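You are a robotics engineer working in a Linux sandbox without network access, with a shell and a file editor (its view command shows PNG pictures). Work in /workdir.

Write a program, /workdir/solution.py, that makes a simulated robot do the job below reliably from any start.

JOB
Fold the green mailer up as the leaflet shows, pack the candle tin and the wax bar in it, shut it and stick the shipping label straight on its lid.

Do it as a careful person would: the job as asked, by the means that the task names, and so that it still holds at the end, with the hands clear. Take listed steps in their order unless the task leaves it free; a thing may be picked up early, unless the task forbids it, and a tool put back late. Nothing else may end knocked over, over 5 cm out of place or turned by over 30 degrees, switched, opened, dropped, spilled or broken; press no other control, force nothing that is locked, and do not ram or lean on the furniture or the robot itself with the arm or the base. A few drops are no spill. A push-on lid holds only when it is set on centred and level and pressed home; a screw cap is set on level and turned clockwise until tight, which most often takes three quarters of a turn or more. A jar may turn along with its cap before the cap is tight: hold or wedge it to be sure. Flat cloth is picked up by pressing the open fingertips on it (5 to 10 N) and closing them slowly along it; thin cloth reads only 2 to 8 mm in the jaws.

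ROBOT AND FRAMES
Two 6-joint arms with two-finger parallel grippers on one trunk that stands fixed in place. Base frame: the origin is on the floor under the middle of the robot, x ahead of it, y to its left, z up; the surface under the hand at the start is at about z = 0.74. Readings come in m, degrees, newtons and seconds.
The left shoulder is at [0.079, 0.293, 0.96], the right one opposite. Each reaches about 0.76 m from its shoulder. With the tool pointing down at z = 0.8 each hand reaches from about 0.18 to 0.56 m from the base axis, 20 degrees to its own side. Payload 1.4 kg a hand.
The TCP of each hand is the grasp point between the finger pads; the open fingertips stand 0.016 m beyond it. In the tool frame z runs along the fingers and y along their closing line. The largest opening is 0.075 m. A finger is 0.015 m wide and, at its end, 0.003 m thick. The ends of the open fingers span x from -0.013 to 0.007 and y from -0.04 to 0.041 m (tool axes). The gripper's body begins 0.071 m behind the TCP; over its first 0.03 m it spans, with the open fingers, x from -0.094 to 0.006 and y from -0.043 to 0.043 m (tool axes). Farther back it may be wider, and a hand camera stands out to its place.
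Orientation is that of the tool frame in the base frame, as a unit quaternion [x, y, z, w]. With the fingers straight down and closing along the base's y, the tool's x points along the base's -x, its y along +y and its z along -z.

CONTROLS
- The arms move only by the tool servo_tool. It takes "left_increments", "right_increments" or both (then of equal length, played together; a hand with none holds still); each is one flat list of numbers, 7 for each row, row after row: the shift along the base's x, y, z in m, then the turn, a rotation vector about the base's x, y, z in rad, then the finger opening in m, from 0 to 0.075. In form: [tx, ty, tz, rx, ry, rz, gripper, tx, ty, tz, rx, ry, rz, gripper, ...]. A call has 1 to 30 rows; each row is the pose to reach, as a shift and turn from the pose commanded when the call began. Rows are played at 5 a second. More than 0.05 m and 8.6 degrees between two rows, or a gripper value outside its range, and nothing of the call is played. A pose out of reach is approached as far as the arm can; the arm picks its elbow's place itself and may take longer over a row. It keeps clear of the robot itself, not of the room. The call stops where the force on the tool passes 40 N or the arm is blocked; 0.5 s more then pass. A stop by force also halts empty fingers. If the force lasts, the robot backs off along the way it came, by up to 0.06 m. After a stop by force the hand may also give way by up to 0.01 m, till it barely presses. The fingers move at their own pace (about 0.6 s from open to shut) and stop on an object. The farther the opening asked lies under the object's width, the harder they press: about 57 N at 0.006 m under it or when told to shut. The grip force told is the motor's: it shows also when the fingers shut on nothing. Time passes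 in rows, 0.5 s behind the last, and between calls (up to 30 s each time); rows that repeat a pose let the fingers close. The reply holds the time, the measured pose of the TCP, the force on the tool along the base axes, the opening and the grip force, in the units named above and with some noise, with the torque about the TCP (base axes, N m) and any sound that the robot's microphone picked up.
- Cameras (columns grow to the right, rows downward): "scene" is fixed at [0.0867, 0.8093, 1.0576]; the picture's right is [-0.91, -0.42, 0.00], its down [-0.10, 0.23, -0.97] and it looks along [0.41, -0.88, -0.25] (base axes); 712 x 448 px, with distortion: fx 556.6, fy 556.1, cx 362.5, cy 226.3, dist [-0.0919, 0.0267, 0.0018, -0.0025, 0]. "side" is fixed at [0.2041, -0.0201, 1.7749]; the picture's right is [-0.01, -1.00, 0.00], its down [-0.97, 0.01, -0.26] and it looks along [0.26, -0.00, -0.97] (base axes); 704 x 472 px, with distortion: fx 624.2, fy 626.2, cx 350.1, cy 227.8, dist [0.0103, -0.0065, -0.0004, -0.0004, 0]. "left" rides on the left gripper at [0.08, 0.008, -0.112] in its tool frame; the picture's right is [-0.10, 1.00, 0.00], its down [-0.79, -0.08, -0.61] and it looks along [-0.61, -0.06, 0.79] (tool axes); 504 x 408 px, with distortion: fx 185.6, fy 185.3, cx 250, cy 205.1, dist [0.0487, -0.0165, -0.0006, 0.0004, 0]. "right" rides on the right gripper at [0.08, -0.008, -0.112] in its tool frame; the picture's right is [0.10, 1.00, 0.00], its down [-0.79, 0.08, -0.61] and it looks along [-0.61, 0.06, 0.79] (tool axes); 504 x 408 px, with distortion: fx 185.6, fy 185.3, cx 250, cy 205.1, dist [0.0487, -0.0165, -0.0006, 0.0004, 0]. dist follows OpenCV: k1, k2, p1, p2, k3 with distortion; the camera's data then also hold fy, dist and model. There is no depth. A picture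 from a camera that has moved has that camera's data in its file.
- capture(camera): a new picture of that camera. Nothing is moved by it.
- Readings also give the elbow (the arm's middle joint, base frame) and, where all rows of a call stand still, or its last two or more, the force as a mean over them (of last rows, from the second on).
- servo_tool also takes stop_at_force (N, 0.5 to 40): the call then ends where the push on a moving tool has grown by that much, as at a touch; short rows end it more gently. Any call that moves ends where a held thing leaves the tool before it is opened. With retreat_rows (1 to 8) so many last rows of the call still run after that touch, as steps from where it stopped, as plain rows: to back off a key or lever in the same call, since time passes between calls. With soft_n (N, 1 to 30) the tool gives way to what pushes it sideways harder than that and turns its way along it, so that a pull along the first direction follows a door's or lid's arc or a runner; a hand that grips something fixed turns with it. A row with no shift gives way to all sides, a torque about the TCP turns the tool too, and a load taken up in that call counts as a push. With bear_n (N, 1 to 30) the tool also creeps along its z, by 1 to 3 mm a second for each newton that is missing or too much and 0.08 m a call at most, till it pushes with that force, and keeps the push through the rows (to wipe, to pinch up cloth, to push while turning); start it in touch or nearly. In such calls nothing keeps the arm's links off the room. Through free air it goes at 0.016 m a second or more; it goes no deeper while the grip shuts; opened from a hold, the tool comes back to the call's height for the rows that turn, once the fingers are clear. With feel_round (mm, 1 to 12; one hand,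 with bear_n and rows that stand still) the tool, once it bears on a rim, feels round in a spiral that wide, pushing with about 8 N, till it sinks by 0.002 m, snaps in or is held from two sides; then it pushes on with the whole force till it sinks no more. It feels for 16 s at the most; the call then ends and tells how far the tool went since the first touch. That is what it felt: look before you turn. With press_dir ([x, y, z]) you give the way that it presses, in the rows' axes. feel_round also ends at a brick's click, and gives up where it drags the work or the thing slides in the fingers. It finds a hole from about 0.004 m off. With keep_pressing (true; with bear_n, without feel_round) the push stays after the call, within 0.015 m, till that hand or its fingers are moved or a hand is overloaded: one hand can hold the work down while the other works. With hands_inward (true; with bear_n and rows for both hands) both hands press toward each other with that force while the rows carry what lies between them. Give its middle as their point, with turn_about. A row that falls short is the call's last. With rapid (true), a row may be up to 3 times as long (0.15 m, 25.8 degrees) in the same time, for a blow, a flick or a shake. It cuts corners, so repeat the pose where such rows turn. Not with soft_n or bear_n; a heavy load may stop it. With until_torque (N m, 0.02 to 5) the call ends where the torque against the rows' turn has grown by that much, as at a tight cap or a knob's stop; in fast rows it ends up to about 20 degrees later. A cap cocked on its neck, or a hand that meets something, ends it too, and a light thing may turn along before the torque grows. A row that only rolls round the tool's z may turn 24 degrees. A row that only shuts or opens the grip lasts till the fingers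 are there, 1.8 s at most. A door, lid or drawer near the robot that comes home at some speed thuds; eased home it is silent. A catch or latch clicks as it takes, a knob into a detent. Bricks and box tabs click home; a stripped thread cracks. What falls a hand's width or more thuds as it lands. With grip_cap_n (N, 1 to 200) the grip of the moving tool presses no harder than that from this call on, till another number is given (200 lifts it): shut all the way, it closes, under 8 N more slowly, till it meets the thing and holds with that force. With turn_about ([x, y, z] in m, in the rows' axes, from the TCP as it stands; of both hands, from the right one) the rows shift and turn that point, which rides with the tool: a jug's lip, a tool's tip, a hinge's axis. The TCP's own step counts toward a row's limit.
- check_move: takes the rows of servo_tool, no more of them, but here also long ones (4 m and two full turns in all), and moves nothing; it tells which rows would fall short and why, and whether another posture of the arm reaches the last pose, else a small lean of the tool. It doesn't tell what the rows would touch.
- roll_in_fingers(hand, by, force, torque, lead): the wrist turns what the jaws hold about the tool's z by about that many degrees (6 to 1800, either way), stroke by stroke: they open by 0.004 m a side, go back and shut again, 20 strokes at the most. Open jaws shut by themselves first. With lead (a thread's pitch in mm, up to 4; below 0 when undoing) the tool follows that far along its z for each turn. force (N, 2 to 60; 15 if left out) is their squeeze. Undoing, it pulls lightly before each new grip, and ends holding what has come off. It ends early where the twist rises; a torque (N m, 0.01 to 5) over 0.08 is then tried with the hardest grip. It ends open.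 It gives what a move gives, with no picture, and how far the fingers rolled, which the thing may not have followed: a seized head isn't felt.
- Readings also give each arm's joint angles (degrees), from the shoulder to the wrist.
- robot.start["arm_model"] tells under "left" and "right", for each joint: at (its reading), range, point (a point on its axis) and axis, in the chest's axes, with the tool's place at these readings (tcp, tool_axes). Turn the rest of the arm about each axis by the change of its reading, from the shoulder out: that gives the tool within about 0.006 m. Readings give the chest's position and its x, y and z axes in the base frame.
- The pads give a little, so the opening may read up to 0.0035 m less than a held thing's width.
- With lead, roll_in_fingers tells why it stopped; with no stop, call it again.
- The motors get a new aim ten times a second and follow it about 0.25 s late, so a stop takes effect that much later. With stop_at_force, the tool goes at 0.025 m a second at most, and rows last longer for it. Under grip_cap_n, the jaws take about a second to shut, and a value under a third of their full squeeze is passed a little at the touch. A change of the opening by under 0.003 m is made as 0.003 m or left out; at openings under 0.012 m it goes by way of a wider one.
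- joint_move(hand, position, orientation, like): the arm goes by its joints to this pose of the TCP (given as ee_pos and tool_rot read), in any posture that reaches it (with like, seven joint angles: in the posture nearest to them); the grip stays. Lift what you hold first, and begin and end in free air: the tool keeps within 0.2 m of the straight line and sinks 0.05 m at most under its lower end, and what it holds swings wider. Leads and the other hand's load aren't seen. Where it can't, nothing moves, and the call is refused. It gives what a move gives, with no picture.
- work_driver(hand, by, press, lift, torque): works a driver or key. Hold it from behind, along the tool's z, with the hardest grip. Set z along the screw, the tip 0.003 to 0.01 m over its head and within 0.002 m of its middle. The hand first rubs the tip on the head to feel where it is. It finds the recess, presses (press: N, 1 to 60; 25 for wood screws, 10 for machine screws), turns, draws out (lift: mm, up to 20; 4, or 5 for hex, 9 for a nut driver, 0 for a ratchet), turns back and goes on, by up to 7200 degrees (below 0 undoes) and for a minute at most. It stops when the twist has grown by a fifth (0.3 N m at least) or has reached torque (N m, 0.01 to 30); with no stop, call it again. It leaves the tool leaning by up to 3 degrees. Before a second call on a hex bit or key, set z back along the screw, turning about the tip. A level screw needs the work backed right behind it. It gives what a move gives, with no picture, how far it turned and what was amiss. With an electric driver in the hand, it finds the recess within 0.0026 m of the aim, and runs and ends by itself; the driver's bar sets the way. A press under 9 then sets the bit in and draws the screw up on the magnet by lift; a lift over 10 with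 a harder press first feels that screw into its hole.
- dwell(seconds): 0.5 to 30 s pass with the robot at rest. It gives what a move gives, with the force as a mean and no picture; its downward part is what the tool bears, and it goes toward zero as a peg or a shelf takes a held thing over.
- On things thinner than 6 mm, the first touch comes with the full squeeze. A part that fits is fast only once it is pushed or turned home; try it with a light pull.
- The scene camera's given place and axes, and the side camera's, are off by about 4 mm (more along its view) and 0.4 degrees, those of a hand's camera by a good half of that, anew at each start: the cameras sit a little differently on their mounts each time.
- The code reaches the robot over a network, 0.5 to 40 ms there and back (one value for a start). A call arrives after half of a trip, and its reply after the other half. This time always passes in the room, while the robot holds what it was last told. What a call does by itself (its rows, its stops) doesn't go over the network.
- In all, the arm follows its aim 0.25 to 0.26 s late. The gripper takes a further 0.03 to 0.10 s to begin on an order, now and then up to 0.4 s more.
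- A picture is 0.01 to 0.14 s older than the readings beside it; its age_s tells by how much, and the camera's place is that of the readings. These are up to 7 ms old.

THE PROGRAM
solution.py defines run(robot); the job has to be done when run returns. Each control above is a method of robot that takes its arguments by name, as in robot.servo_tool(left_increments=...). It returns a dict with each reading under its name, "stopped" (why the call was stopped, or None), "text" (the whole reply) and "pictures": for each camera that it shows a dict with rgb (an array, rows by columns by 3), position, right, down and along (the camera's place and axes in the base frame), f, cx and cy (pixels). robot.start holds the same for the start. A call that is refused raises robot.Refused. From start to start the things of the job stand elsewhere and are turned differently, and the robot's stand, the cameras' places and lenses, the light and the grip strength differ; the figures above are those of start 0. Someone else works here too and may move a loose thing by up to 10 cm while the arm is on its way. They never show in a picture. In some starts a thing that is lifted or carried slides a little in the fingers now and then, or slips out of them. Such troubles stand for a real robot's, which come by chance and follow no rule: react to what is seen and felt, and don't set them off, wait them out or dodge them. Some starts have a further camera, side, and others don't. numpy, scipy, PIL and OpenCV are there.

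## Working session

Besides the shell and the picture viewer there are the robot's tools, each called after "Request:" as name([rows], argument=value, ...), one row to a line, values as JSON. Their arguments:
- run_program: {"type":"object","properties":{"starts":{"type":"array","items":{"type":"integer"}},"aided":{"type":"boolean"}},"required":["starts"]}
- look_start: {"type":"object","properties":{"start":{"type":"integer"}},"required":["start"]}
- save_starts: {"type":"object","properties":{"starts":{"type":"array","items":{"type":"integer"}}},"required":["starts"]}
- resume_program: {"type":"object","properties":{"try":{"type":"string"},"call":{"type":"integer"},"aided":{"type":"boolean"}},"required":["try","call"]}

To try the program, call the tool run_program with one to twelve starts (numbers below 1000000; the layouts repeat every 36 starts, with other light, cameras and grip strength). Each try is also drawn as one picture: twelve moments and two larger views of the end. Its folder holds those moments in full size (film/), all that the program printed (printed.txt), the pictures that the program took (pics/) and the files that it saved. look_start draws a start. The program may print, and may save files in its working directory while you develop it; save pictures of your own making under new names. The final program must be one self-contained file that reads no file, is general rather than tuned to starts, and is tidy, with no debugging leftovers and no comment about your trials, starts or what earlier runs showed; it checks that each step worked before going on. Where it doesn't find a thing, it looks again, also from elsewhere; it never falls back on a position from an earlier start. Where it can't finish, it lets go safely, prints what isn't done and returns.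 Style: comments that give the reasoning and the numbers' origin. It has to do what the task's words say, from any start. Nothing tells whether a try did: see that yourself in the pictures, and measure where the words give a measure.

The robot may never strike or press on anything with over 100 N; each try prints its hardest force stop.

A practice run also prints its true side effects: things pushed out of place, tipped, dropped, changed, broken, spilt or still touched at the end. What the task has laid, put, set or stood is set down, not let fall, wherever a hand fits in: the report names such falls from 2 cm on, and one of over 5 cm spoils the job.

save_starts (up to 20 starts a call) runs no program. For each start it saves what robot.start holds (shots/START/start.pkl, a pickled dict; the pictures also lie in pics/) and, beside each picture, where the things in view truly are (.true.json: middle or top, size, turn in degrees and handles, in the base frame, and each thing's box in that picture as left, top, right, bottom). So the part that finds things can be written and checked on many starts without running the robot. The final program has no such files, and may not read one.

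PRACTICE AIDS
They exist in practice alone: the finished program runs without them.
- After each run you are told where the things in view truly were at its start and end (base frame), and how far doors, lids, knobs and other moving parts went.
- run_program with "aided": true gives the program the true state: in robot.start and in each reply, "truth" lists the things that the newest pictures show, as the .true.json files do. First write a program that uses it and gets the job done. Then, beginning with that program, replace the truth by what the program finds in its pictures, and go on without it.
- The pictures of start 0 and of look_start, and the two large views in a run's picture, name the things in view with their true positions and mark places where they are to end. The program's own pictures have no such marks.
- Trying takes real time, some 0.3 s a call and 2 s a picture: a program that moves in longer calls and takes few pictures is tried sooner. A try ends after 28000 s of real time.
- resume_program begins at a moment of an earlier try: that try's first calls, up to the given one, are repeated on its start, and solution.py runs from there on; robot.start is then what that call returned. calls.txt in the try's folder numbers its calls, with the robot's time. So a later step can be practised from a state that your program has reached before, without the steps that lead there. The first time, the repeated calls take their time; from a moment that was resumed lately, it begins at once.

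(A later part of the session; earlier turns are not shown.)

```bash
cd /workdir; cat src/a_model.py src/c_move.py
```

```text
"""Fold the green mailer, pack it, shut it and label it.

Lengths are in mm and angles in degrees, except at the robot's interface.  The box frame has
its origin under the middle of the floor panel, u towards the lid, v to the left, z up.
"""
import re
from collections import namedtuple
from contextlib import suppress
from functools import cached_property

import cv2
import numpy as np
from scipy.ndimage import binary_opening, distance_transform_edt, map_coordinates
from scipy.spatial.transform import Rotation

L, R = "left", "right"
SIGN = {L: 1, R: -1}
OTHER = {L: R, R: L}
X, Y, Z = np.eye(3)
TABLE = 740.0


class Trouble(Exception):
    """A step did not work."""


def require(condition, otherwise):
    if not condition:
        raise Trouble(otherwise)


def attempt(step, recover, tries=4):
    """Do a step; where it fails, put things in order and do it again."""
    for left in range(tries - 1, -1, -1):
        try:
            if left < tries - 1:
                recover()
            return step()
        except Trouble as trouble:
            failed(trouble)  #dbg
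            if not left:
                raise


def vec(*a):
    return np.array(a, float)


def unit(a):
    return a / (np.linalg.norm(a, axis=-1, keepdims=True) + 1e-12)


def sin(a):
    return np.sin(np.radians(a))


def cos(a):
    return np.cos(np.radians(a))


def wrap(angle):
    return (angle + 180) % 360 - 180


def heading(way):
    return np.degrees(np.arctan2(way[1], way[0]))


def rot(v):
    """Matrix of a rotation vector in degrees."""
    return cv2.Rodrigues(np.radians(v))[0]


def rotvec(m):
    return np.degrees(Rotation.from_matrix(m).as_rotvec())


# ------------------------------------------------------------------------------ the blank

def blank_panels():
    """(name, parent, point on the crease, direction away from it, outline) of each panel.

    The outlines were measured in rectified hand-camera pictures of the flat blank.
    """
    def whole(half):
        return half + [(u, -v) for u, v in half[::-1]]

    panels = [
        ("floor", None, (0, 0), (1, 0), whole([(46.5, 93), (-46.5, 93)])),
        ("front", "floor", (-46.5, 0), (-1, 0),
         whole([(-46.5, 90), (-109.5, 90), (-109.5, 11), (-101, 7), (-98.5, 0.1)])),
        ("back", "floor", (46.5, 0), (1, 0), whole([(109.5, 90), (46.5, 90)])),
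        ("lid", "back", (109.5, 0), (1, 0), whole([(199, 82.5), (109.5, 82.5)])),
        ("tuck", "lid", (199, 0), (1, 0),
         whole([(255, 57), (253.5, 64.7), (249, 71), (242.7, 75.5), (235, 77), (199, 77)])),
    ]
    ear = [(106, 90), (106, 108), (91, 132), (52, 132), (50, 128), (50, 90)]
    wing = [(191, 82.5), (173, 136), (148, 136), (136, 127), (125, 115), (116, 100), (111, 82.5)]
    for side, s in SIGN.items():
        for name, parent, v0, outline in (
                ("front ear", "front", 90, [(-u, v) for u, v in ear[::-1]]),
                ("back ear", "back", 90, ear),
                ("wing", "lid", 82.5, wing),
                ("outer", "floor", 93, [(48, 93), (48, 156), (-48, 156), (-48, 93)]),
                ("top", side + " outer", 156, [(44, 156), (44, 163), (-44, 163), (-44, 156)]),
                ("inner", side + " top", 163, [(44, 163), (41.5, 224), (-41.5, 224), (-44, 163)])):
            panels.append((f"{side} {name}", parent, (0, s * v0), (0, s),
                           [(u, s * v) for u, v in outline[::s]]))
    return panels


PANELS = blank_panels()
PANEL = {p[0]: k for k, p in enumerate(PANELS)}
HALF_CARD = 1.5
CHART_ZERO = 260


def blank_chart():
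    """The flat blank as a picture of panel numbers, a pixel a mm, -1 where there is no card."""
    chart = np.full((2 * CHART_ZERO, 2 * CHART_ZERO), -1, np.int16)
    for k, panel in enumerate(PANELS):
        corners = np.round((np.array(panel[4])[:, ::-1] + CHART_ZERO) * 16).astype(np.int32)
        cv2.fillPoly(chart, [corners], k, shift=4)
    return chart


def blank_rim(spacing=4.0):
    """Points along the panels' borders: panel number, place and outward direction."""
    rim = []
    for k, panel in enumerate(PANELS):
        corners = np.c_[panel[4], np.zeros(len(panel[4]))]
        for a, b in zip(corners, np.roll(corners, -1, 0)):
            n = int(np.linalg.norm(b - a) / spacing)
            rim += [(k, a + (b - a) * (i + 1) / (n + 1), np.cross(unit(b - a), Z))
                    for i in range(n if n > 1 else 0)]
    return [np.array(column) for column in zip(*rim)]


CHART = blank_chart()
RIM_PANEL, RIM, RIM_OUT = blank_rim()


def panel_poses(box, creases):
    """Rotation and shift that take each panel from the flat blank into the base frame."""
    turn = rot(box[5] * Z) @ rot(vec(box[3], box[4], 0))
    turns, shifts = [turn], [box[:3] + HALF_CARD * turn[:, 2]]
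    for (_, parent, point, (du, dv), _), angle in zip(PANELS[1:], creases):
        k, point = PANEL[parent], vec(*point, 0)
        turns.append(turns[k] @ rot(angle * vec(dv, -du, 0)))
        shifts.append(shifts[k] + (turns[k] - turns[-1]) @ point)
    return np.array(turns), np.array(shifts)


def meets_card(eye, rays, poses):
    """Which of these lines of sight meet the card."""
    hit = np.zeros(len(rays), bool)
    for k, (turn, shift) in enumerate(zip(*poses)):
        start, way = (eye - shift) @ turn, rays @ turn
        for face in (-HALF_CARD, HALF_CARD):
            far = (face - start[2]) / (way[:, 2] + 1e-12)
            uv = start[:2] + far[:, None] * way[:, :2] + CHART_ZERO + 0.5
            uv = np.clip(uv, 0, 2 * CHART_ZERO - 1).astype(int)
            hit |= (far > 0) & (CHART[uv[:, 0], uv[:, 1]] == k)
    return hit


# ------------------------------------------------------------------------------ the arms

TIP, CAMERA = vec(0, 0, 16), vec(100, 0, -122)
RAILS = np.array([(x, y, -70) for x in (-20, -90) for y in (-78, 78)])  # the ends of the jaws' guides


def shoulder(hand):
    return vec(60, 300 * SIGN[hand], 960)


def joint_axes(hand, place, turn):
    """Axes of the six joints and a point on each, with the tool at this pose.

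    The link lengths are those of the robot's arm model; the elbow is always up.
    """
    wrist = place + turn @ vec(-44, 0, -166.6)
    out = unit((wrist - shoulder(hand)) * vec(1, 1, 0))
    across = np.cross(Z, out)
    down = unit(turn[:, 2] - (turn[:, 2] @ across) * across)
    upper, lower = shoulder(hand) + 20 * out, wrist - 74 * down
    span = np.linalg.norm(lower - upper)
    bend = np.arccos(np.clip((264 ** 2 + span ** 2 - 252.2 ** 2) / (2 * 264 * span), -1, 1))
    elbow = upper + 264 * rot(-np.degrees(bend) * across) @ unit(lower - upper)
    axes = [Z, across, across, across, np.cross(down, across), turn[:, 2]]
    return np.array(axes), np.array([shoulder(hand), upper, elbow, lower, wrist, wrist])


def leeway(hand, way):
    """Least room, in degrees or mm, that a pose leaves to the joints' stops and the robot's body."""
    def angle(a, b, axis):
        return np.degrees(np.arctan2(np.cross(a, b) @ axis, a @ b))

    axes, (_, upper, elbow, lower, wrist, _) = joint_axes(hand, way.place, way.turn)
    parts = way.place + np.vstack([RAILS, CAMERA]) @ way.turn.T
    parts = np.vstack([parts, wrist - 35 * (X + Z), lower - 35 * (X + Z)])
    return min(516 - np.linalg.norm(lower - upper),
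               88 - abs(angle(lower - elbow, wrist - lower, axes[3]) - 13.8),
               88 - abs(angle(wrist - lower, axes[5], axes[4])),
               118 - abs(angle(-axes[4], way.turn[:, 0], axes[5])),
               np.maximum(parts[:, 0] - 152, parts[:, 2] - 920).min())


def bent(axes, points, errors):
    """Rotation and shift of the hand when the joints are off by these errors."""
    turn, shift = np.eye(3), np.zeros(3)
    for axis, point, error in list(zip(axes, points, errors))[::-1]:
        step = rot(axis * error)
        turn, shift = step @ turn, step @ (shift - point) + point
    return turn, shift


def strain(axes, points, tip, force):
    """By how much the soft joints lag their command when the fingertips push with this force."""
    stiffness = vec(4, 3.5, 2.5, 0.35, 0.3, 0.16)  # N m a degree, from the readings under load
    return np.cross(axes, tip - points) @ force / 1000 / stiffness


def overshot(hand, place, turn, force):
    """The command that makes the fingertips push with this force at this pose."""
    axes, points = joint_axes(hand, place, turn)
    extra, shift = bent(axes, points, strain(axes, points, place + turn @ TIP, force))
    return extra @ place + shift, extra @ turn


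# ------------------------------------------------------------------------------ moving

# TCP, orientation, opening, and the force in N that the fingertips push with there.
Way = namedtuple("Way", "place turn gap load")
MOST_TRIM = vec(12, 12, 10, 4, 4, 4)


def tool(hand, side=0, ahead=0, twist=0):
    """Orientation of a hand that points down, its wrist leaning to its own side and back.

    With twist 0 the jaws close along v and the fingers' broad backs face the lid; with twist 90
    they close along u and the backs face the other hand.
    """
    s = SIGN[hand]
    return rot(-ahead * Y) @ rot(-s * side * X) @ rot(-s * twist * Z) @ np.diag([-1.0, 1, -1])


class Frame:
    """A level frame on the table: where the box is, or where it is to be."""

    def __init__(self, x, y, yaw=0.0, lift=0.0):
        self.origin, self.yaw, self.turn = vec(x, y, TABLE + lift), yaw, rot(yaw * Z)
        self.u, self.v = self.turn[:, 0], self.turn[:, 1]

    def at(self, u, v, z=0):
        return self.origin + self.turn @ vec(u, v, z)

    def place(self, points):
        return self.origin + points @ self.turn.T

    def local(self, point):
        return (point - self.origin) @ self.turn

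    def shifted(self, u=0, v=0, z=0):
        x, y, height = self.at(u, v, z)
        return Frame(x, y, self.yaw, height - TABLE)

    def pose(self, point, turn, gap, part=TIP, load=(0, 0, 0)):
        """Waypoint that has this part of the tool at this point."""
        return Way(self.at(*point) - self.turn @ turn @ part, self.turn @ turn, gap,
                   self.turn @ vec(*load))


class Rig:
    """The robot's controls, in true poses."""

    def __init__(self, robot):
        self.robot = robot
        self.read, self.force, self.width, self.holds = {}, {}, {}, {}
        self.clicks, self.trim = 0, {hand: np.zeros(6) for hand in SIGN}
        self.note(robot.start)
        self.belief = Belief(self.read)
        self.aim = {hand: (*self.read[hand], self.width[hand]) for hand in SIGN}
        self.goal = {hand: Way(*self.aim[hand], np.zeros(3)) for hand in SIGN}
        self.fixed = [name for name in robot.start["pictures"] if name not in SIGN]

    def note(self, reply):
        self.reply = reply
        self.clicks += "click" in str(reply.get("heard"))
        for hand in SIGN:
            self.read[hand] = (1000 * vec(*reply[hand + "_ee_pos"]),
                               Rotation.from_quat(reply[hand + "_tool_rot"]).as_matrix())
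            self.force[hand] = vec(*reply[hand + "_force"])
            self.width[hand] = 1000 * reply[hand + "_finger_gap"]

    def point(self, hand, part=TIP):
        """Where this part of the tool truly is."""
        place, turn = self.belief.true_pose(hand, *self.read[hand], self.goal[hand].load)
        return place + turn @ part

    def box(self):
        return Frame(self.belief["x"], self.belief["y"], self.belief["yaw"])

    def play(self, ways, step=30.0, **options):
        """Take the hands through these waypoints, as read, together."""
        rows, legs = {hand: [self.aim[hand]] for hand in ways}, []
        for leg, goals in enumerate(zip(*ways.values())):
            self.goal.update(zip(ways, goals))
            moves = {}
            for hand, goal in zip(ways, goals):
                place, turn = overshot(hand, goal.place, goal.turn, goal.load)
                last = rows[hand][-1]
                moves[hand] = place - last[0], rotvec(turn @ last[1].T), goal.gap - last[2]
            count = 1 + int(max(max(np.linalg.norm(shift) / step, np.linalg.norm(turn) / 7)
                                for shift, turn, _ in moves.values()))
            legs += [leg] * count
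            for hand, (shift, turn, opening) in moves.items():
                place, first, gap = rows[hand][-1]
                rows[hand] += [(place + f * shift, rot(f * turn) @ first, gap + f * opening)
                               for f in np.arange(1, count + 1) / count]
        for done in range(0, len(legs), 30):
            stop = self.send({hand: rows[hand][1 + done:31 + done] for hand in ways}, options)
            if stop:
                row = re.search(r"row (\d+) \((\w+) hand\): the held thing left", stop)
                if not row or row[2] in self.holds:
                    self.goal = {hand: Way(*self.aim[hand], np.zeros(3)) for hand in SIGN}
                    raise Trouble(f"the arm was stopped ({stop})")
                # Card that was only caught between the jaws has come free: go on.
                leg = legs[min(done + int(row[1]), len(legs)) - 1]
                return self.play({hand: ways.get(hand, [self.goal[hand]] * (legs[-1] + 1))[leg:]
                                  for hand in SIGN}, step, **options)

    def send(self, rows, options):
        """Play up to 30 (place, turn, opening) rows; tells why they were stopped, if they were."""
        increments = {}
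        for hand in rows:
            place, turn, _ = self.aim[hand]
            increments[hand + "_increments"] = [
                float(x) for row in rows[hand]
                for x in (*(row[0] - place) / 1000, *np.radians(rotvec(row[1] @ turn.T)),
                          np.clip(row[2] / 1000, 0, 0.075))]
            self.aim[hand] = rows[hand][-1]
        self.note(self.robot.servo_tool(**increments, **options))
        trace(*rows)  #dbg
        if self.reply["stopped"]:  # both arms now take their measured pose for their command
            self.aim = {hand: (*self.read[hand], self.aim[hand][2]) for hand in SIGN}
        return self.reply["stopped"]

    def as_read(self, hand, way):
        return Way(*self.belief.read_pose(hand, way.place, way.turn, way.load), way.gap, way.load)

    def lag(self, hand, aim):
        return np.r_[aim.place - self.read[hand][0], rotvec(aim.turn @ self.read[hand][1].T)]

    def move(self, ways, **options):
        """Take the hands through these true waypoints: {hand: [Way, ...]}."""
        self.play({hand: [self.as_read(hand, way) for way in ways[hand]] for hand in ways}, **options)
        for hand in ways:
            free = hand not in self.holds and not self.goal[hand].load.any()
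            self.trim[hand] = (0.7 * free * self.lag(hand, self.goal[hand])).clip(-MOST_TRIM, MOST_TRIM)

    def nudge(self, hand, shift=0.0, **changes):
        """Go on from the last waypoint by this shift, or with another gap or load."""
        goal = self.goal[hand]
        self.play({hand: [goal._replace(place=goal.place + shift, **changes)]})

    def track(self, ways, gain=0.6, **options):
        """Like move, but each waypoint makes up for part of the lag at the one before.

        Friction and weight leave the tool up to 10 mm behind.  Only for light pushes.
        """
        for step in zip(*ways.values()):
            aims = {hand: self.as_read(hand, way) for hand, way in zip(ways, step)}
            self.play({hand: [aim._replace(place=aim.place + self.trim[hand][:3],
                                           turn=rot(self.trim[hand][3:]) @ aim.turn)]
                       for hand, aim in aims.items()}, **options)
            for hand, aim in aims.items():
                self.trim[hand] = (self.trim[hand] + gain * self.lag(hand, aim)).clip(-MOST_TRIM, MOST_TRIM)

    def settle(self, goals, rounds=2):
        """Go to these poses in free air, and make up for the lag."""
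        self.track({hand: [way] * (1 + rounds) for hand, way in goals.items()}, 0.8)

    def press(self, hand, force, step=1.5, most=21):
        """Lower a hand in small steps till it touches, then press down with this force."""
        for _ in range(int(most / step)):
            self.nudge(hand, -step * Z)
            if self.force[hand][2] > 6.5:  # going down through free air reads 2 to 4 N
                place, turn = self.read[hand]
                return self.play({hand: [Way(place, turn, self.goal[hand].gap, -force * Z)]})
        raise Trouble(f"the {hand} hand found nothing to press on")

    def slide(self, ways, force):
        """Take pressing fingertips along level ways, as read, so that they keep reading this force."""
        trim = {hand: np.zeros(3) for hand in ways}
        for step in zip(*ways.values()):
            self.play({hand: [way._replace(place=way.place + trim[hand])] for hand, way in zip(ways, step)}, 10)
            for hand, way in zip(ways, step):
                lag = 0.5 * (way.place - self.read[hand][0])
                trim[hand] = (trim[hand] + (*lag[:2], np.clip((self.force[hand][2] - force) / 8, -1.5, 2))).clip(-18, 18)

    def leave(self, hand, gap=26, by=55):
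        """Open a hand and draw it back along its fingers."""
        self.nudge(hand, load=0 * Z, gap=gap)
        self.nudge(hand, -by * self.goal[hand].turn[:, 2])

    def retire(self, *hands):
        """Let go, back out along the fingers, and wait high up beside the box."""
        for hand in hands:
            self.holds.pop(hand, None)
            with suppress(Trouble):
                self.leave(hand, min(75, self.width[hand] + 16), 40 * (self.point(hand)[2] < TABLE + 200))
        for hand in hands:
            self.nudge(hand, max(0, TABLE + 160 - self.point(hand)[2]) * Z)
        self.move({hand: [Frame(330, np.clip(self.belief["y"], -50, 100) + SIGN[hand] * 200).pose(
            (0, 0, 180), tool(hand, 15, 5), 30)] for hand in hands})

    def picture(self, camera):
        pic = Picture(camera, self.robot.capture(camera=camera)["pictures"][camera])
        if camera in SIGN:
            self.belief.take_in(pic, *self.read[camera], self.goal[camera].load)
        else:
            self.belief.take_in(pic)
        return pic

    def look(self, *cameras, slid=0.0, doubt=()):
        """Fit the box in new pictures.

        It may have slid by so many mm since the last ones, or been moved if no hand holds it, and
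        the creases in doubt may be at any angle.
        """
        self.belief.loosen("box", vec(slid, slid, 0, 0, 0, slid / 3))
        pics = [self.picture(camera) for camera in cameras]
        if pics:
            self.belief.seek(pics)
            self.belief.choose(pics, doubt)
            self.belief.fit(pics)
        return pics
```

```bash
cd /workdir; cat src/b_see.py lab.py
```

```text
# ------------------------------------------------------------------------------ seeing

def ramp(x, none, full):
    return np.clip((x - none) / (full - none), 0, 1)


def level_grid(xs, ys, height):
    return np.stack(np.meshgrid(xs, ys, [height], indexing="ij"), -1)[:, :, 0]


class Picture:
    """An undistorted picture with its camera, and which of its pixels are card or background."""

    def __init__(self, camera, data):
        self.camera = camera
        self.focal = vec(data["f"], data.get("fy", data["f"]))
        self.centre = vec(data["cx"], data["cy"])
        lens = np.vstack([np.c_[np.diag(self.focal), self.centre], Z])
        self.rgb = cv2.undistort(np.ascontiguousarray(data["rgb"]), lens,
                                 vec(*data.get("dist", [0] * 5)))
        axes = np.array([data["right"], data["down"], data["along"]], float).T
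        self.read = Rotation.from_matrix(axes).as_matrix(), 1000 * vec(*data["position"])
        self.turn, self.eye = self.read
        smooth = cv2.GaussianBlur(self.rgb.astype(np.float32), (0, 0), 0.6)
        self.bright = smooth.mean(-1)
        # The card scores about +0.3 and the table -0.25; the black hands could hide either.
        self.green = (smooth[..., 1] - smooth[..., 0]) / (self.bright + 10)
        self.card = self.green > 0.13
        self.bare = (self.green < -0.15) | ((self.green < 0.02) & (self.bright > 90))
        self.bare &= self.bright > 22

    def project(self, points, pose=None):
        turn, eye = pose or (self.turn, self.eye)
        local = (points - eye) @ turn
        return local[..., :2] / np.maximum(local[..., 2:], 1e-3) * self.focal + self.centre

    def rays(self, pixels):
        flat = (pixels - self.centre) / self.focal
        return np.concatenate([flat, np.ones_like(flat[..., :1])], -1) @ self.turn.T

    def on_plane(self, pixels, height):
        rays = self.rays(pixels)
        return self.eye + rays * (height - self.eye[2]) / rays[..., 2:]

    @staticmethod
    def sample(image, pixels):
        return map_coordinates(image.astype(np.float32), [pixels[..., 1], pixels[..., 0]], order=1)

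    @cached_property
    def colours(self):
        """How much each pixel looks like each stuff, from 0 to 1.

        Colours are taken relative to the table's wood, which evens out the cameras' exposure and
        cast.  The limits lie between the values measured on the things themselves.
        """
        red, green, blue = np.log(cv2.split(cv2.GaussianBlur(self.rgb + np.float32(6), (0, 0), 0.6)))
        maps = red - blue, green - (red + blue) / 2, (red + green + blue) / 3
        table = self.project(level_grid(np.arange(350, 750, 8), np.arange(-450, 500, 8), TABLE))
        warm, tint, light = seen = np.array([self.sample(m, table).ravel() for m in maps])
        wood = np.c_[(0.52, 0.08, 5.0), seen[:, (warm > 0.27) & (tint < 0.2) & (light > 3.9)]]
        wood = np.median(wood, 1)
        warm, tint, light = maps[0] / wood[0], maps[1] - wood[1], maps[2] - wood[2]
        white = ramp(warm, 0.8, 0.55) * ramp(light, 0.05, 0.3) * ramp(abs(tint), 0.2, 0.14)
        wood = ramp(warm, 0.55, 0.75) * ramp(warm, 1.5, 1.3) * ramp(abs(tint), 0.12, 0.07) * ramp(light, -1.1, -0.8)
        return {"white": white, "dull": 1 - white, "wood": wood, "ground": np.maximum(wood, self.card),
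                "gold": ramp(warm, 1.15, 1.5), "purple": ramp(tint, -0.13, -0.22),
                "grey": ramp(warm, 0.6, 0.4) * ramp(light, 0.1, 0)}


class Belief:
    """Kalman filter over the arms' errors, the cameras' errors and the pose and creases of the box.

    The tool lies up to 12 mm and 6 degrees from where it is read.  Most of that is a constant
    offset of each joint and a shift of the whole arm, which nearly cancel at the fingertips in the
    rest posture; the rest ("play") changes with the posture.  All are learnt by fitting the
    outline of the card, which is known to a fraction of a mm, in every picture.
    """
    OFFSET = vec(0.8, 0.8, 1.2, 2.5, 2.5, 2.5)
    PLAY = vec(0.15, 0.2, 0.25, 0.5, 0.5, 0.5)
    MOUNT = vec(1.2, 1.2, 3, 0.2, 0.2, 0.2)
    GIVE = 0.2  # the gears give by this share of the motors' lag, which no reading shows
    STAND = vec(4, 4, 7, 0.35, 0.35, 0.35)

    def __init__(self, rest):
        spreads = {"box": vec(8, 8, 0.3, 0.2, 0.2, 3), "creases": np.full(len(PANELS) - 1, 0.3),
                   "scene": self.STAND, "side": self.STAND}
        for hand in SIGN:
            spreads.update({hand: self.MOUNT, hand + " offset": self.OFFSET, hand + " play": self.PLAY,
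                            hand + " shift": vec(5, 5, 5)})
        ends = np.cumsum([len(s) for s in spreads.values()])
        self.at = {name: np.arange(end - len(s), end) for (name, s), end in zip(spreads.items(), ends)}
        self.at.update(zip(list(PANEL)[1:], self.at["creases"]))
        self.at.update(zip(("x", "y", "z", "roll", "pitch", "yaw"), self.at["box"]))
        self.x = np.zeros(ends[-1])
        self.cov = np.diag(np.concatenate(list(spreads.values())) ** 2)
        for hand, (place, turn) in rest.items():
            axes, points = joint_axes(hand, place, turn)
            tie = np.eye(len(self.x))
            tie[np.ix_(self.at[hand + " shift"], self.at[hand + " offset"])] = (
                np.radians(np.cross(axes, points - place)).T)
            self.cov = tie @ self.cov @ tie.T
        self.x[self.at["z"]] = TABLE
        self.posture = {hand: np.zeros((6, 3)) for hand in SIGN}

    def __getitem__(self, name):
        return self.x[self.at[name]]

    def spread(self, name):
        return np.sqrt(np.diag(self.cov))[self.at[name]]

    def expect(self, name, value, spread):
        """Forget what was known of these values; this is what they should be now."""
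        at = self.at[name]
        self.x[at] = value
        self.cov[at, :] = self.cov[:, at] = 0
        self.cov[at, at] = np.square(spread)

    def loosen(self, name, spread):
        self.cov[self.at[name], self.at[name]] += np.square(spread)

    def kept(self, hand, axes):
        """Share of the play last seen that still holds in another posture."""
        return 0.9 * np.exp(-np.sum((axes - self.posture[hand]) ** 2))

    def true_pose(self, hand, place, turn, load):
        axes, points = joint_axes(hand, place, turn)
        errors = self[hand + " offset"] + self.kept(hand, axes) * self[hand + " play"]
        errors -= self.GIVE * strain(axes, points, place + turn @ TIP, load)
        extra, shift = bent(axes, points, errors)
        return extra @ place + shift + self[hand + " shift"], extra @ turn

    def read_pose(self, hand, place, turn, load):
        """What the arm has to read for its tool to be truly at this pose."""
        aim, aim_turn = place, turn
        for _ in range(3):
            got, got_turn = self.true_pose(hand, aim, aim_turn, load)
            aim_turn = turn @ got_turn.T @ aim_turn
            aim = aim + place - got
        return aim, aim_turn

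    def poses(self, x=None):
        x = self.x if x is None else x
        return panel_poses(x[self.at["box"]], x[self.at["creases"]])

    def camera_pose(self, pic, x):
        turn, eye = pic.read
        mount = x[self.at[pic.camera]]
        turn, eye = turn @ rot(mount[3:]), eye + turn @ mount[:3]
        if pic.camera in SIGN:
            errors = x[self.at[pic.camera + " offset"]] + x[self.at[pic.camera + " play"]]
            extra, shift = bent(*pic.joints, errors - self.GIVE * pic.strain)
            turn, eye = extra @ turn, extra @ eye + shift + x[self.at[pic.camera + " shift"]]
        return turn, eye

    def take_in(self, pic, place=None, turn=None, load=None):
        """Give a new picture its camera's pose; a hand's picture comes with the tool's reading."""
        if pic.camera in SIGN:
            pic.joints = joint_axes(pic.camera, place, turn)
            pic.strain = strain(*pic.joints, place + turn @ TIP, load)
            kept, at = self.kept(pic.camera, pic.joints[0]), self.at[pic.camera + " play"]
            self.x[at] *= kept
            self.cov[at, :] *= kept
            self.cov[:, at] *= kept
            self.loosen(pic.camera + " play", self.PLAY * np.sqrt(1 - kept ** 2))
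            self.posture[pic.camera] = pic.joints[0]
        pic.turn, pic.eye = self.camera_pose(pic, self.x)

    def outline(self, pic):
        """Border points that should stand against the background, with their outward normals."""
        turns, shifts = poses = self.poses()
        turns, shifts = turns[RIM_PANEL], shifts[RIM_PANEL]
        points = np.einsum("nij,nj->ni", turns, RIM) + shifts
        out, up = np.einsum("nij,nj->ni", turns, RIM_OUT), turns[:, :, 2]
        pixels = pic.project(points)
        along = unit(pic.project(points + np.cross(up, out)) - pixels + 1e-9)
        normals = along[:, ::-1] * vec(1, -1)
        normals *= np.sign(np.sum((pic.project(points + out) - pixels) * normals, 1))[:, None]
        # The cut edges are brown like the table, so the green ends with the face that is seen.
        face = np.sign(np.sum((pic.eye - points) * up, 1))[:, None]
        pixels = pic.project(points + face * up * HALF_CARD)
        good = np.all((pixels > 4) & (pixels < vec(*pic.card.shape[::-1]) - 5), 1)
        good &= np.abs(np.sum(unit(pic.eye - points) * up, 1)) > 0.15
        good &= (face[:, 0] > 0) | (points[:, 2] > self["z"] + 6)  # a wall's foot is lost in shadow
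        cut = np.sum((pic.project(points - face * up * HALF_CARD) - pixels) * normals, 1).clip(0)
        for beyond in (1.5, 4):
            rays = pic.rays(pixels + (cut[:, None] + beyond) * normals)
            good[good] = ~meets_card(pic.eye, rays[good], poses)
        return RIM_PANEL[good], (RIM + face * Z * HALF_CARD)[good], normals[good]

    def slopes(self, pic, panels, points, normals):
        """Pixels of these points, and how far they move along their normals with each value."""
        def pixels(x, poses=None, pose=None):
            turns, shifts = poses or self.poses(x)
            world = np.einsum("nij,nj->ni", turns[panels], points) + shifts[panels]
            return pic.project(world, pose or self.camera_pose(pic, x))

        now, poses = pixels(self.x), self.poses()
        slopes = np.zeros((len(points), len(self.x)))
        for name, at in self.at.items():
            if np.ndim(at) and (name in ("box", "creases") or name.split()[0] == pic.camera):
                for i in at:
                    x = self.x.copy()
                    x[i] += 0.05
                    moved = pixels(x, poses if name.split()[0] == pic.camera else None)
                    slopes[:, i] = np.sum((moved - now) * normals, 1) / 0.05
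        return now, slopes

    @staticmethod
    def edges(pic, pixels, normals, reach):
        """Distance along each normal to the nearest step from card to background, or nan."""
        steps = np.arange(-reach.max() - 2, reach.max() + 2.1, 0.5)
        line = pixels[:, None] + steps[:, None] * normals[:, None]
        green, bare = pic.sample(pic.green, line), pic.sample(pic.bare, line) > 0.9
        windows = np.lib.stride_tricks.sliding_window_view(green, 9, axis=1)
        drop = windows[..., 0] - windows[..., -1]
        good = (windows[..., 0] > 0.13) & bare[:, 8:] & (np.abs(steps[4:-4]) <= reach[:, None])
        score = np.where(good, drop * (1 - 0.3 * np.abs(steps[4:-4]) / reach[:, None]), 0)
        best, rows = score.argmax(1), np.arange(len(pixels))
        window = windows[rows, best]
        share = np.clip((window - window[:, -1:]) / (drop[rows, best, None] + 1e-9), 0, 1)
        return np.where(score.max(1) > 0.12, steps[best] + 0.5 * share.sum(1) - 0.25, np.nan)

    def fit(self, pics):
        """Fit everything to the card's outline in these pictures, coarse to fine.

        Returns the number of outline points that were found where the result has them.
        """
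        prior, weight = self.x.copy(), np.linalg.inv(self.cov)
        total, gaps = weight, np.zeros(0)
        for reach in (26, 18, 12, 8, 5, 3, 3):
            rows, gaps = [np.zeros((0, len(prior)))], [[]]
            for pic in pics:
                panels, points, normals = self.outline(pic)
                if len(points):
                    pixels, slopes = self.slopes(pic, panels, points, normals)
                    likely = 3 + 3 * np.sqrt(np.sum(slopes @ self.cov * slopes, 1))
                    found = self.edges(pic, pixels, normals, np.minimum(likely, reach))
                    rows.append(slopes[np.isfinite(found)])
                    gaps.append(found[np.isfinite(found)])
            rows, gaps, step = np.vstack(rows), np.concatenate(gaps), np.zeros(len(prior))
            for _ in range(4):
                # Neighbours share their errors, so each point counts as good to 1.5 px only.
                trust = 1 / 1.5 ** 2 / (1 + ((gaps - rows @ step) / (reach / 4)) ** 2)
                total = weight + rows.T * trust @ rows
                step = np.linalg.solve(total, rows.T * trust @ gaps + weight @ (prior - self.x))
            self.x += step
            for pic in pics:
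                pic.turn, pic.eye = self.camera_pose(pic, self.x)
        self.cov = np.linalg.inv(total)
        return int(np.sum(np.abs(gaps) < 1.5))

    def misfit(self, pics):
        """A function that tells the area, in mm squared, where the pictures and a changed box disagree."""
        views = []
        for pic in pics:
            size = np.linalg.norm(self["box"][:3] - pic.eye) / pic.focal[0]
            stride = max(1, round(3.5 / size))
            card, bare = pic.card[::stride, ::stride], pic.bare[::stride, ::stride]
            rays = pic.rays(stride * np.argwhere(card | bare)[:, ::-1])
            near = np.linalg.norm(np.cross(unit(rays), self["box"][:3] - pic.eye), axis=1) < 270
            views.append((pic.eye, rays[near], card[card | bare][near], (stride * size) ** 2))

        def area(names, values):
            x = self.x.copy()
            x[[self.at[name] for name in names]] = values
            poses = self.poses(x)
            return sum(np.sum(meets_card(eye, rays, poses) != card) * cell for eye, rays, card, cell in views)

        return area

    def choose(self, pics, names):
        """Take for each of these creases the angle that explains the pictures best.

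        Where they show little, the expected angle wins: a degree off it costs 6 mm squared.
        """
        area = self.misfit(pics)
        for name in names:
            angles = self[name] + np.arange(-120, 121, 6)
            angles = angles[(angles > -45) & (angles < (180 if "ear" in name or "wing" in name else 125))]
            self.expect(name, min(angles, key=lambda a: area([name], a) + 6 * abs(a - self[name])), 4)

    def seek(self, pics):
        """Follow the box if the pictures show it well away from where it should be."""
        area, names = self.misfit(pics), ("x", "y", "yaw")
        best = start = vec(*(self[name] for name in names))
        moves = np.vstack([level_grid((-1, 0, 1), (-1, 0, 1), 0).reshape(-1, 3), 0.3 * Z, -0.3 * Z])
        for step in (80, 40, 40, 20, 20, 10, 10, 10, 5):
            best = min(best + step * moves, key=lambda pose: area(names, pose))
        if np.linalg.norm((best - start) * vec(1, 1, 3)) > 12 and area(names, best) < 0.8 * area(names, start):
            self.expect("box", (*best[:2], TABLE, 0, 0, best[2]), (8, 8, 0.5, 0.5, 0.5, 3))


MAP_CELL = 4.0
MAP_X, MAP_Y = np.arange(-100, 1000, MAP_CELL), np.arange(-700, 800, MAP_CELL)


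def from_above(pic, image, height=TABLE):
    """An image of this picture laid on a level plane, on the grid MAP_X by MAP_Y."""
    return pic.sample(image, pic.project(level_grid(MAP_X, MAP_Y, height)))


def find_blank(pics):
    """(x, y, yaw) where the flat blank fits the pictures best, and the share of it that was seen."""
    votes = sum(from_above(pic, pic.card * 1.0 - pic.bare) for pic in pics).clip(-1, 1)
    shape = cv2.resize((CHART >= 0).astype(np.float32), None, fx=1 / MAP_CELL, fy=1 / MAP_CELL,
                       interpolation=cv2.INTER_AREA)
    shape, middle = np.pad(shape, 8), len(shape) / 2 + 7.5
    best = (-1, None)
    for yaw in range(-180, 180, 3):
        turned = cv2.warpAffine(shape, cv2.getRotationMatrix2D((middle, middle), yaw, 1), shape.shape)
        score = cv2.matchTemplate(votes, turned, cv2.TM_CCORR) / shape.sum()
        i, j = np.unravel_index(score.argmax(), score.shape)
        place = vec(MAP_X[i], MAP_Y[j]) + middle * MAP_CELL
        best = max(best, (score[i, j], (*place, yaw)), key=lambda b: b[0])
    return best[1], best[0]


def patch(u0, u1, v0, v1):
    """Weights of a rectangle with soft borders."""
    return lambda u, v: ramp(np.minimum.reduce([u - u0, u1 - u, v - v0, v1 - v]), -1, 1)


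def ring(inner, outer):
    return lambda u, v: ramp(np.hypot(u, v), inner - 1, inner + 1) * ramp(np.hypot(u, v), outer + 1, outer - 1)


def border(u1, v1, wide):
    return lambda u, v: patch(-u1 - wide, u1 + wide, -v1 - wide, v1 + wide)(u, v) - patch(-u1, u1, -v1, v1)(u, v)


# The height of each thing's top, and which colours lie where on it and round it.
TIN, WAX, LABEL, SHEET = "candle tin", "wax bar", "label on its feeder", "label"
TOP = {TIN: 20, WAX: 18, LABEL: 75, SHEET: 0}
LOOKS = {
    TIN: [("white", lambda u, v: ramp(np.hypot(u, v), 27, 0)), ("gold", ring(18, 30)), ("ground", ring(30, 42))],
    WAX: [("purple", patch(20, 38, -20, 20)), ("purple", patch(-38, -20, -20, 20)),
          ("white", patch(-17, 17, -10, 10)), ("ground", border(38, 20, 12))],
    LABEL: [("white", patch(-39, 39, -28, 28)), ("dull", border(39, 28, 8)), ("grey", patch(39, 80, -45, 45)),
            ("grey", patch(0, 80, 28, 50)), ("grey", patch(0, 80, -50, -28))],
    SHEET: [("white", patch(-39, 39, -28, 28)), ("dull", border(39, 28, 8))],
}


def match(pics, thing, origin, turn, half, cell, yaws):
    """(score, x, y, yaw) of the best fit of a thing in a frame, within `half` (x, y) of its origin.

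    A picture's score is the product of how well each part of the thing shows its colour.
    """
    margin = int(90 / cell)
    xs, ys = (cell * np.arange(-int(h / cell) - margin, int(h / cell) + margin + 1) for h in half)
    grid = origin + level_grid(xs, ys, TOP[thing]) @ turn.T
    views = [[pic.sample(pic.colours[colour], pic.project(grid)) for colour, _ in LOOKS[thing]] for pic in pics]
    near, best = cell * np.arange(-margin, margin + 1), (-1, 0, 0, 0)
    for yaw in yaws:
        u, v, _ = np.moveaxis(level_grid(near, near, 0) @ rot(yaw * Z), -1, 0)
        parts = [np.float32(where(u, v)) for _, where in LOOKS[thing]]
        score = sum(np.prod([cv2.matchTemplate(seen, part / part.sum(), cv2.TM_CCORR).clip(0)
                             for seen, part in zip(view, parts)], 0) for view in views)
        i, j = np.unravel_index(score.argmax(), score.shape)
        best = max(best, (score[i, j], xs[margin + i], ys[margin + j], yaw))
    return best


def table_edge(pics):
    """x of the table's near edge: the one step in colour that all cameras see along one line."""
    steps = 0
    for pic in pics:
        above = np.array([from_above(pic, np.log(channel + 6.0)) for channel in cv2.split(pic.rgb)])
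        step = np.abs(np.roll(above, -2, 1) - np.roll(above, 2, 1)).sum(0)[:, np.abs(MAP_Y) < 450]
        steps += np.percentile(step, 60, axis=1).clip(0, 0.8)
    return MAP_X[np.argmax(steps * (MAP_X > 170) * (MAP_X < 400))]
"""development wrapper: builds the sources, logs, keeps pictures"""
import glob,sys,pickle,os,re
for _f in sorted(glob.glob('/workdir/src/*.py')): exec(compile(open(_f).read(),_f,'exec'))
np.set_printoptions(precision=1,suppress=True,linewidth=200)
DRY=False; TRUTH={}; RIG=None
SH={'green mailer ':'','left':'L','right':'R',' front ear':'fe',' back ear':'be',' inner wall':'in',' outer wall':'out',' wall top':'top',' lid wing':'wing','front wall':'F','back wall':'B','tuck flap':'tuck',' inner':'in',' outer':'out',' top':'top',' wing':'wing','front':'F','back':'B'}
def short(n):
    for k,v in SH.items(): n=n.replace(k,v)
    return n
LONG={short(n):n for n in PANEL}
def ints(a): return '('+' '.join('%.0f'%x for x in a)+')'
LAST={}
def boxof(m): return vec(*(1000*vec(*m['centre'])-[0,0,741.5]),m['tilt'],(m['yaw']+270)%360-180)
def state(rig,now):
    B=rig.belief; o=[]
    for s,n in list(LONG.items())[1:]:
        t=now.get(s,{}).get('now'); e=B[n]
        if t is not None and abs(t-e)>4: o.append('%s=%.0f/%.0f'%(s,e,t)+('?' if B.spread(n)>3 else ''))
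    m=now.get('green mailer'); b=B['box']
    return ' '.join(o)+(' box'+ints(b-[0,0,TABLE,0,0,0]) if not m else ' err'+ints([*(b[:3]-[0,0,TABLE]-boxof(m)[:3]),b[3],b[4],b[5]-boxof(m)[4]]))
def tstate(now,force=()):
    o=[]
    for s,t in now.items():
        if 'now' in t and abs(t['now']-LAST.get(s,0))>(1.5 if s not in force else -1): o.append('%s=%.0f'%(s,t['now'])); LAST[s]=t['now']
    m=now.get('green mailer')
    if m and np.abs(boxof(m)-LAST.get('box',0)).max()>2.1: LAST['box']=boxof(m); o.append(ints(boxof(m)))
    for n in ('candle tin','wax bar'):
        if m and n in now:
            b=boxof(m); p=(rot(-b[4]*Z)@(1000*vec(*now[n]['centre'])-[b[0],b[1],743]))
            if abs(p[1])<90 and np.abs(p[:2]-LAST.get(n,0)).max()>2.5: LAST[n]=p[:2]; o.append(n[:3]+ints(p[:2]))
    t=now.get('shipping label')
    if t:
        p=np.r_[1000*vec(*t['centre'])-[0,0,740],t['yaw']+90,t['tilt'],1000*np.diff(t['foot_top_z'])]
        if 'label' in LAST and np.abs(p-LAST['label']).max()>1.1:
            b=LAST.get('box',np.zeros(5)); q=p.copy()
            if np.linalg.norm(p[:2]-b[:2])<120: q[:2]=(rot(-b[4]*Z)@np.r_[p[:2]-b[:2],0])[:2]; q[3]-=b[4]
            o.append('lab'+ints(q)); LAST['label']=p
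        LAST.setdefault('label',p)
    return ' '.join(o)
_seek=Belief.seek; _choose=Belief.choose
def seek(self,pics):
    if DRY: return
    a=self['box'].copy(); _seek(self,pics)
    if np.abs(a-self['box']).max()>1: print('  SEEK',RIG.robot.n,ints(self['box']-a))
def choose(self,pics,names):
    if DRY: return
    a=[self[n] for n in names]; _choose(self,pics,names)
    if names: print('  chose',RIG.robot.n,*['%s %.0f>%.0f/%.0f'%(short(n),b,self[n],RIG.robot.fresh.get(short(n),{}).get('now',np.nan)) for n,b in zip(names,a)])
Belief.seek=seek; Belief.choose=choose
def line():
    f=sys._getframe()
    while f and ('c_move' in f.f_code.co_filename or 'lab.py' in f.f_code.co_filename or 'dry.py' in f.f_code.co_filename or f.f_code.co_name=='servo_tool' or f.f_code.co_filename=='<string>'): f=f.f_back
    return '%s:%d'%(f.f_code.co_name,f.f_lineno) if f else ''
def overlay(B,pic,name):
    k=2 if pic.camera in SIGN else 3
    im=cv2.resize(pic.rgb[:,:,::-1],None,fx=k,fy=k,interpolation=cv2.INTER_CUBIC); T,S=B.poses()
    pa,pt,_=B.outline(pic); P=np.einsum('nij,nj->ni',T[pa],pt)+S[pa]
    for p in pic.project(P): cv2.circle(im,tuple(int(x) for x in (p+0.5)*k),1,(0,0,255),-1)
    if pic.camera not in SIGN:
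        c=(pic.project(B['box'][:3]+50*Z)*k).astype(int); x=np.clip(c[0]-504,0,im.shape[1]-1008); y=np.clip(c[1]-408,0,im.shape[0]-816); im=im[y:y+816,x:x+1008]
    os.makedirs('ov',exist_ok=True); cv2.imwrite('ov/%s.jpg'%name,im)
class Spy:
    def __init__(s,robot): s.r=robot; s.start=robot.start; s.Refused=robot.Refused; s.n=0; s.now={}; s.fresh={}
    def __getattr__(s,name):
        def call(**kw):
            r=getattr(s.r,name)(**kw); s.n+=1
            if r.get('truth'):
                s.now={short(t['name']):t for t in r['truth']}; TRUTH.update(s.now); s.fresh.update(s.now)
            if name!='capture':
                s.fresh=dict(s.now)
                ex={k:v for k,v in r.items() if not k.startswith(('chest','truth','pictures','text','time','stopped','stops so')) and not k.endswith(('_ee_pos','_tool_rot','force','_torque','_gap','angles','_elbow','z of')) and v}
                if ex: print('  EXTRA',s.n,line(),str(ex)[:170])
                if r['stopped']: print('  STOP',s.n,line(),r['stopped'][17:75].replace('the ',''))
            return r
        return call
_fit=Belief.fit
def fit(self,pics):
    if DRY or not pics: return 999
    before=pickle.dumps((self.x,self.cov,self.posture)); n=_fit(self,pics); s=RIG.robot
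    print('  see',s.n,line(),n,state(RIG,s.fresh),tstate(s.fresh))
    for p in pics: overlay(self,p,'%03d_%s'%(s.n,p.camera))
    pickle.dump((before,[(p.camera,p.rgb,p.focal,p.centre,p.read,getattr(p,'joints',None),getattr(p,'strain',None)) for p in pics],dict(s.fresh)),open('ov/%03d.pkl'%s.n,'wb'))
    return n
Belief.fit=fit
def st(tag,*hands,only=None):
    r=RIG; f=r.box(); o=[]
    for h in hands: o.append('%s%s lag%s F%s g%.0f/%.0fN'%(h[0],ints(f.local(r.point(h))),ints(r.goal[h].place-r.read[h][0]),ints(r.force[h]),r.width[h],r.reply[h+'_grip_force']))
    print(tag,r.robot.n,*o,'|',tstate(r.robot.now))
def snap(*cams):
    """pictures that are only looked at"""
    if DRY: return
    for c in cams or RIG.fixed:
        p=Picture(c,RIG.robot.capture(camera=c)['pictures'][c])
        if c in SIGN: p.joints=joint_axes(c,*RIG.read[c]); p.strain=strain(*p.joints,RIG.read[c][0],RIG.goal[c].load)
        p.turn,p.eye=RIG.belief.camera_pose(p,RIG.belief.x); overlay(RIG.belief,p,'%03d_%s'%(RIG.robot.n,c))
    print('  snap',RIG.robot.n,tstate(RIG.robot.fresh))
def mark():
    """state for resuming after the last call"""
    if not DRY: pickle.dump({k:v for k,v in RIG.__dict__.items() if k not in('robot','reply')},open('mark%03d.pkl'%RIG.robot.n,'wb')); print('MARK',RIG.robot.n,line())
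def begin(robot,resume=None,cls=None):
    global RIG
    cls=cls or globals().get('Job',Rig)
    if not DRY: sys.stdout=open('log.txt','w',buffering=1)
    spy=Spy(robot)
    if resume:
        RIG=cls.__new__(cls); RIG.__dict__.update(pickle.load(open(glob.glob('/workdir/runs/%03d_start%d/mark%03d.pkl'%resume)[0],'rb'))); RIG.robot=spy; spy.n=resume[2]
        RIG.__dict__.setdefault('trim',{h:np.zeros(6) for h in SIGN})
        if DRY: robot.st={h:(RIG.aim[h][0]/1000,RIG.aim[h][1],RIG.aim[h][2]/1000) for h in SIGN}
    else: RIG=cls(spy)
    return RIG
VERB=set()
def tline(*hands):
    r=RIG; f=r.box(); who=line()
    if not DRY and who.split(':')[0] in VERB: print(' t',r.robot.n,*['%s%s F%s'%(h[0],ints(f.local(r.point(h))),ints(r.force[h])) for h in hands],tstate(r.robot.now))
def true_spot(name,yaw=None):
    from laymap import truth
    os.chdir('/workdir'); t=TRUTH.get(name) or truth(26)[name]; os.chdir(HERE)
    return Frame(1000*t['centre'][0],1000*t['centre'][1],t['yaw'] if yaw is None else yaw)
HERE=os.getcwd()
def things():
    f=RIG.box()
    print('  things',*['%s%s y%.0f t%.0f'%(n[:3],ints(f.local(1000*vec(*t['centre']))),t['yaw']-f.yaw,t['tilt']) for n,t in RIG.robot.now.items() if n in('wax bar','candle tin','shipping label')])

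def verdict():
    if DRY: return
    snap(*RIG.fixed); T=RIG.robot.fresh; m=TRUTH.get('green mailer'); t=TRUTH.get('shipping label'); b=boxof(m)
    print('END',RIG.robot.n,'lab'+ints([*(rot(-b[4]*Z)@(1000*vec(*t['centre'])-[b[0],b[1],740])),wrap(t['yaw']+90-b[4])]),*['%s=%.0f'%(k,TRUTH[k]['now']) for k in('lid','tuck','F','B','Lwing','Rwing') if k in TRUTH])
def guard(job):
    """short report of a crash"""
    import traceback
    try: job(); verdict()
    except Trouble as e: print('TROUBLE',e)
    except Exception as e:
        if DRY: raise
        print('CRASH',repr(e),[(f.name,f.lineno) for f in traceback.extract_tb(e.__traceback__)][1:])

def failed(t): print('  FAILED',RIG.robot.n,str(t)[:90],[(f.name,f.lineno) for f in __import__('traceback').extract_tb(t.__traceback__) if 'c_move' not in f.filename][-1])
def saw(thing,score,p,yaw):
    if score is not None: saw.score=score
    if score is None or score<LEAST_SCORE[thing]:
        t=TRUTH.get('shipping label' if thing==LABEL else thing)
        print('  saw',RIG.robot.n,thing[:3],'%.2f'%saw.score,ints([*p[:2],yaw]),'err'+ints([*(p[:2]-1000*vec(*t['centre'][:2])),0 if thing==TIN else wrap(2*(yaw-t['yaw']-90*(thing==LABEL)))/2]) if t else '')
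def planned():
    r=RIG; print('plan edge %.0f'%r.edge,*['%s%s%.0f'%(k[:2],ints(f.origin[:2]),r.clear[cells(f.place(STAGES[k].room))].min()) for k,f in r.places.items()])
    if not DRY:
        im=np.stack([np.clip(r.clear*6,0,255),np.clip(r.clear*6,0,255)*(r.work>6),np.clip(r.clear*6,0,255)],-1).astype(np.uint8)
        for t in(TIN,WAX): i,j=cells(r.spots[t].origin); cv2.circle(im,(int(j),int(i)),RADIUS[t]//4,(0,0,255),1)
        os.makedirs('ov',exist_ok=True); cv2.imwrite('ov/map.jpg',im[::-1,::-1])

def trace(*hands):
    if DRY: return
    r=RIG; m=r.robot.now.get('green mailer'); f=r.box(); o=[]
    if m: b=boxof(m); f=Frame(b[0],b[1],b[4])
    for h in SIGN:
        if h in hands or r.goal[h].load.any() or h in r.holds:
            o.append('%s%s~%sF%sg%.0f'%(h[0].upper() if h in hands else h[0],ints(f.local(r.point(h))),ints(r.goal[h].place-r.read[h][0]),ints(r.force[h]),r.width[h]))
    print('t',r.robot.n,line(),*o,'|',tstate(r.robot.now))
```

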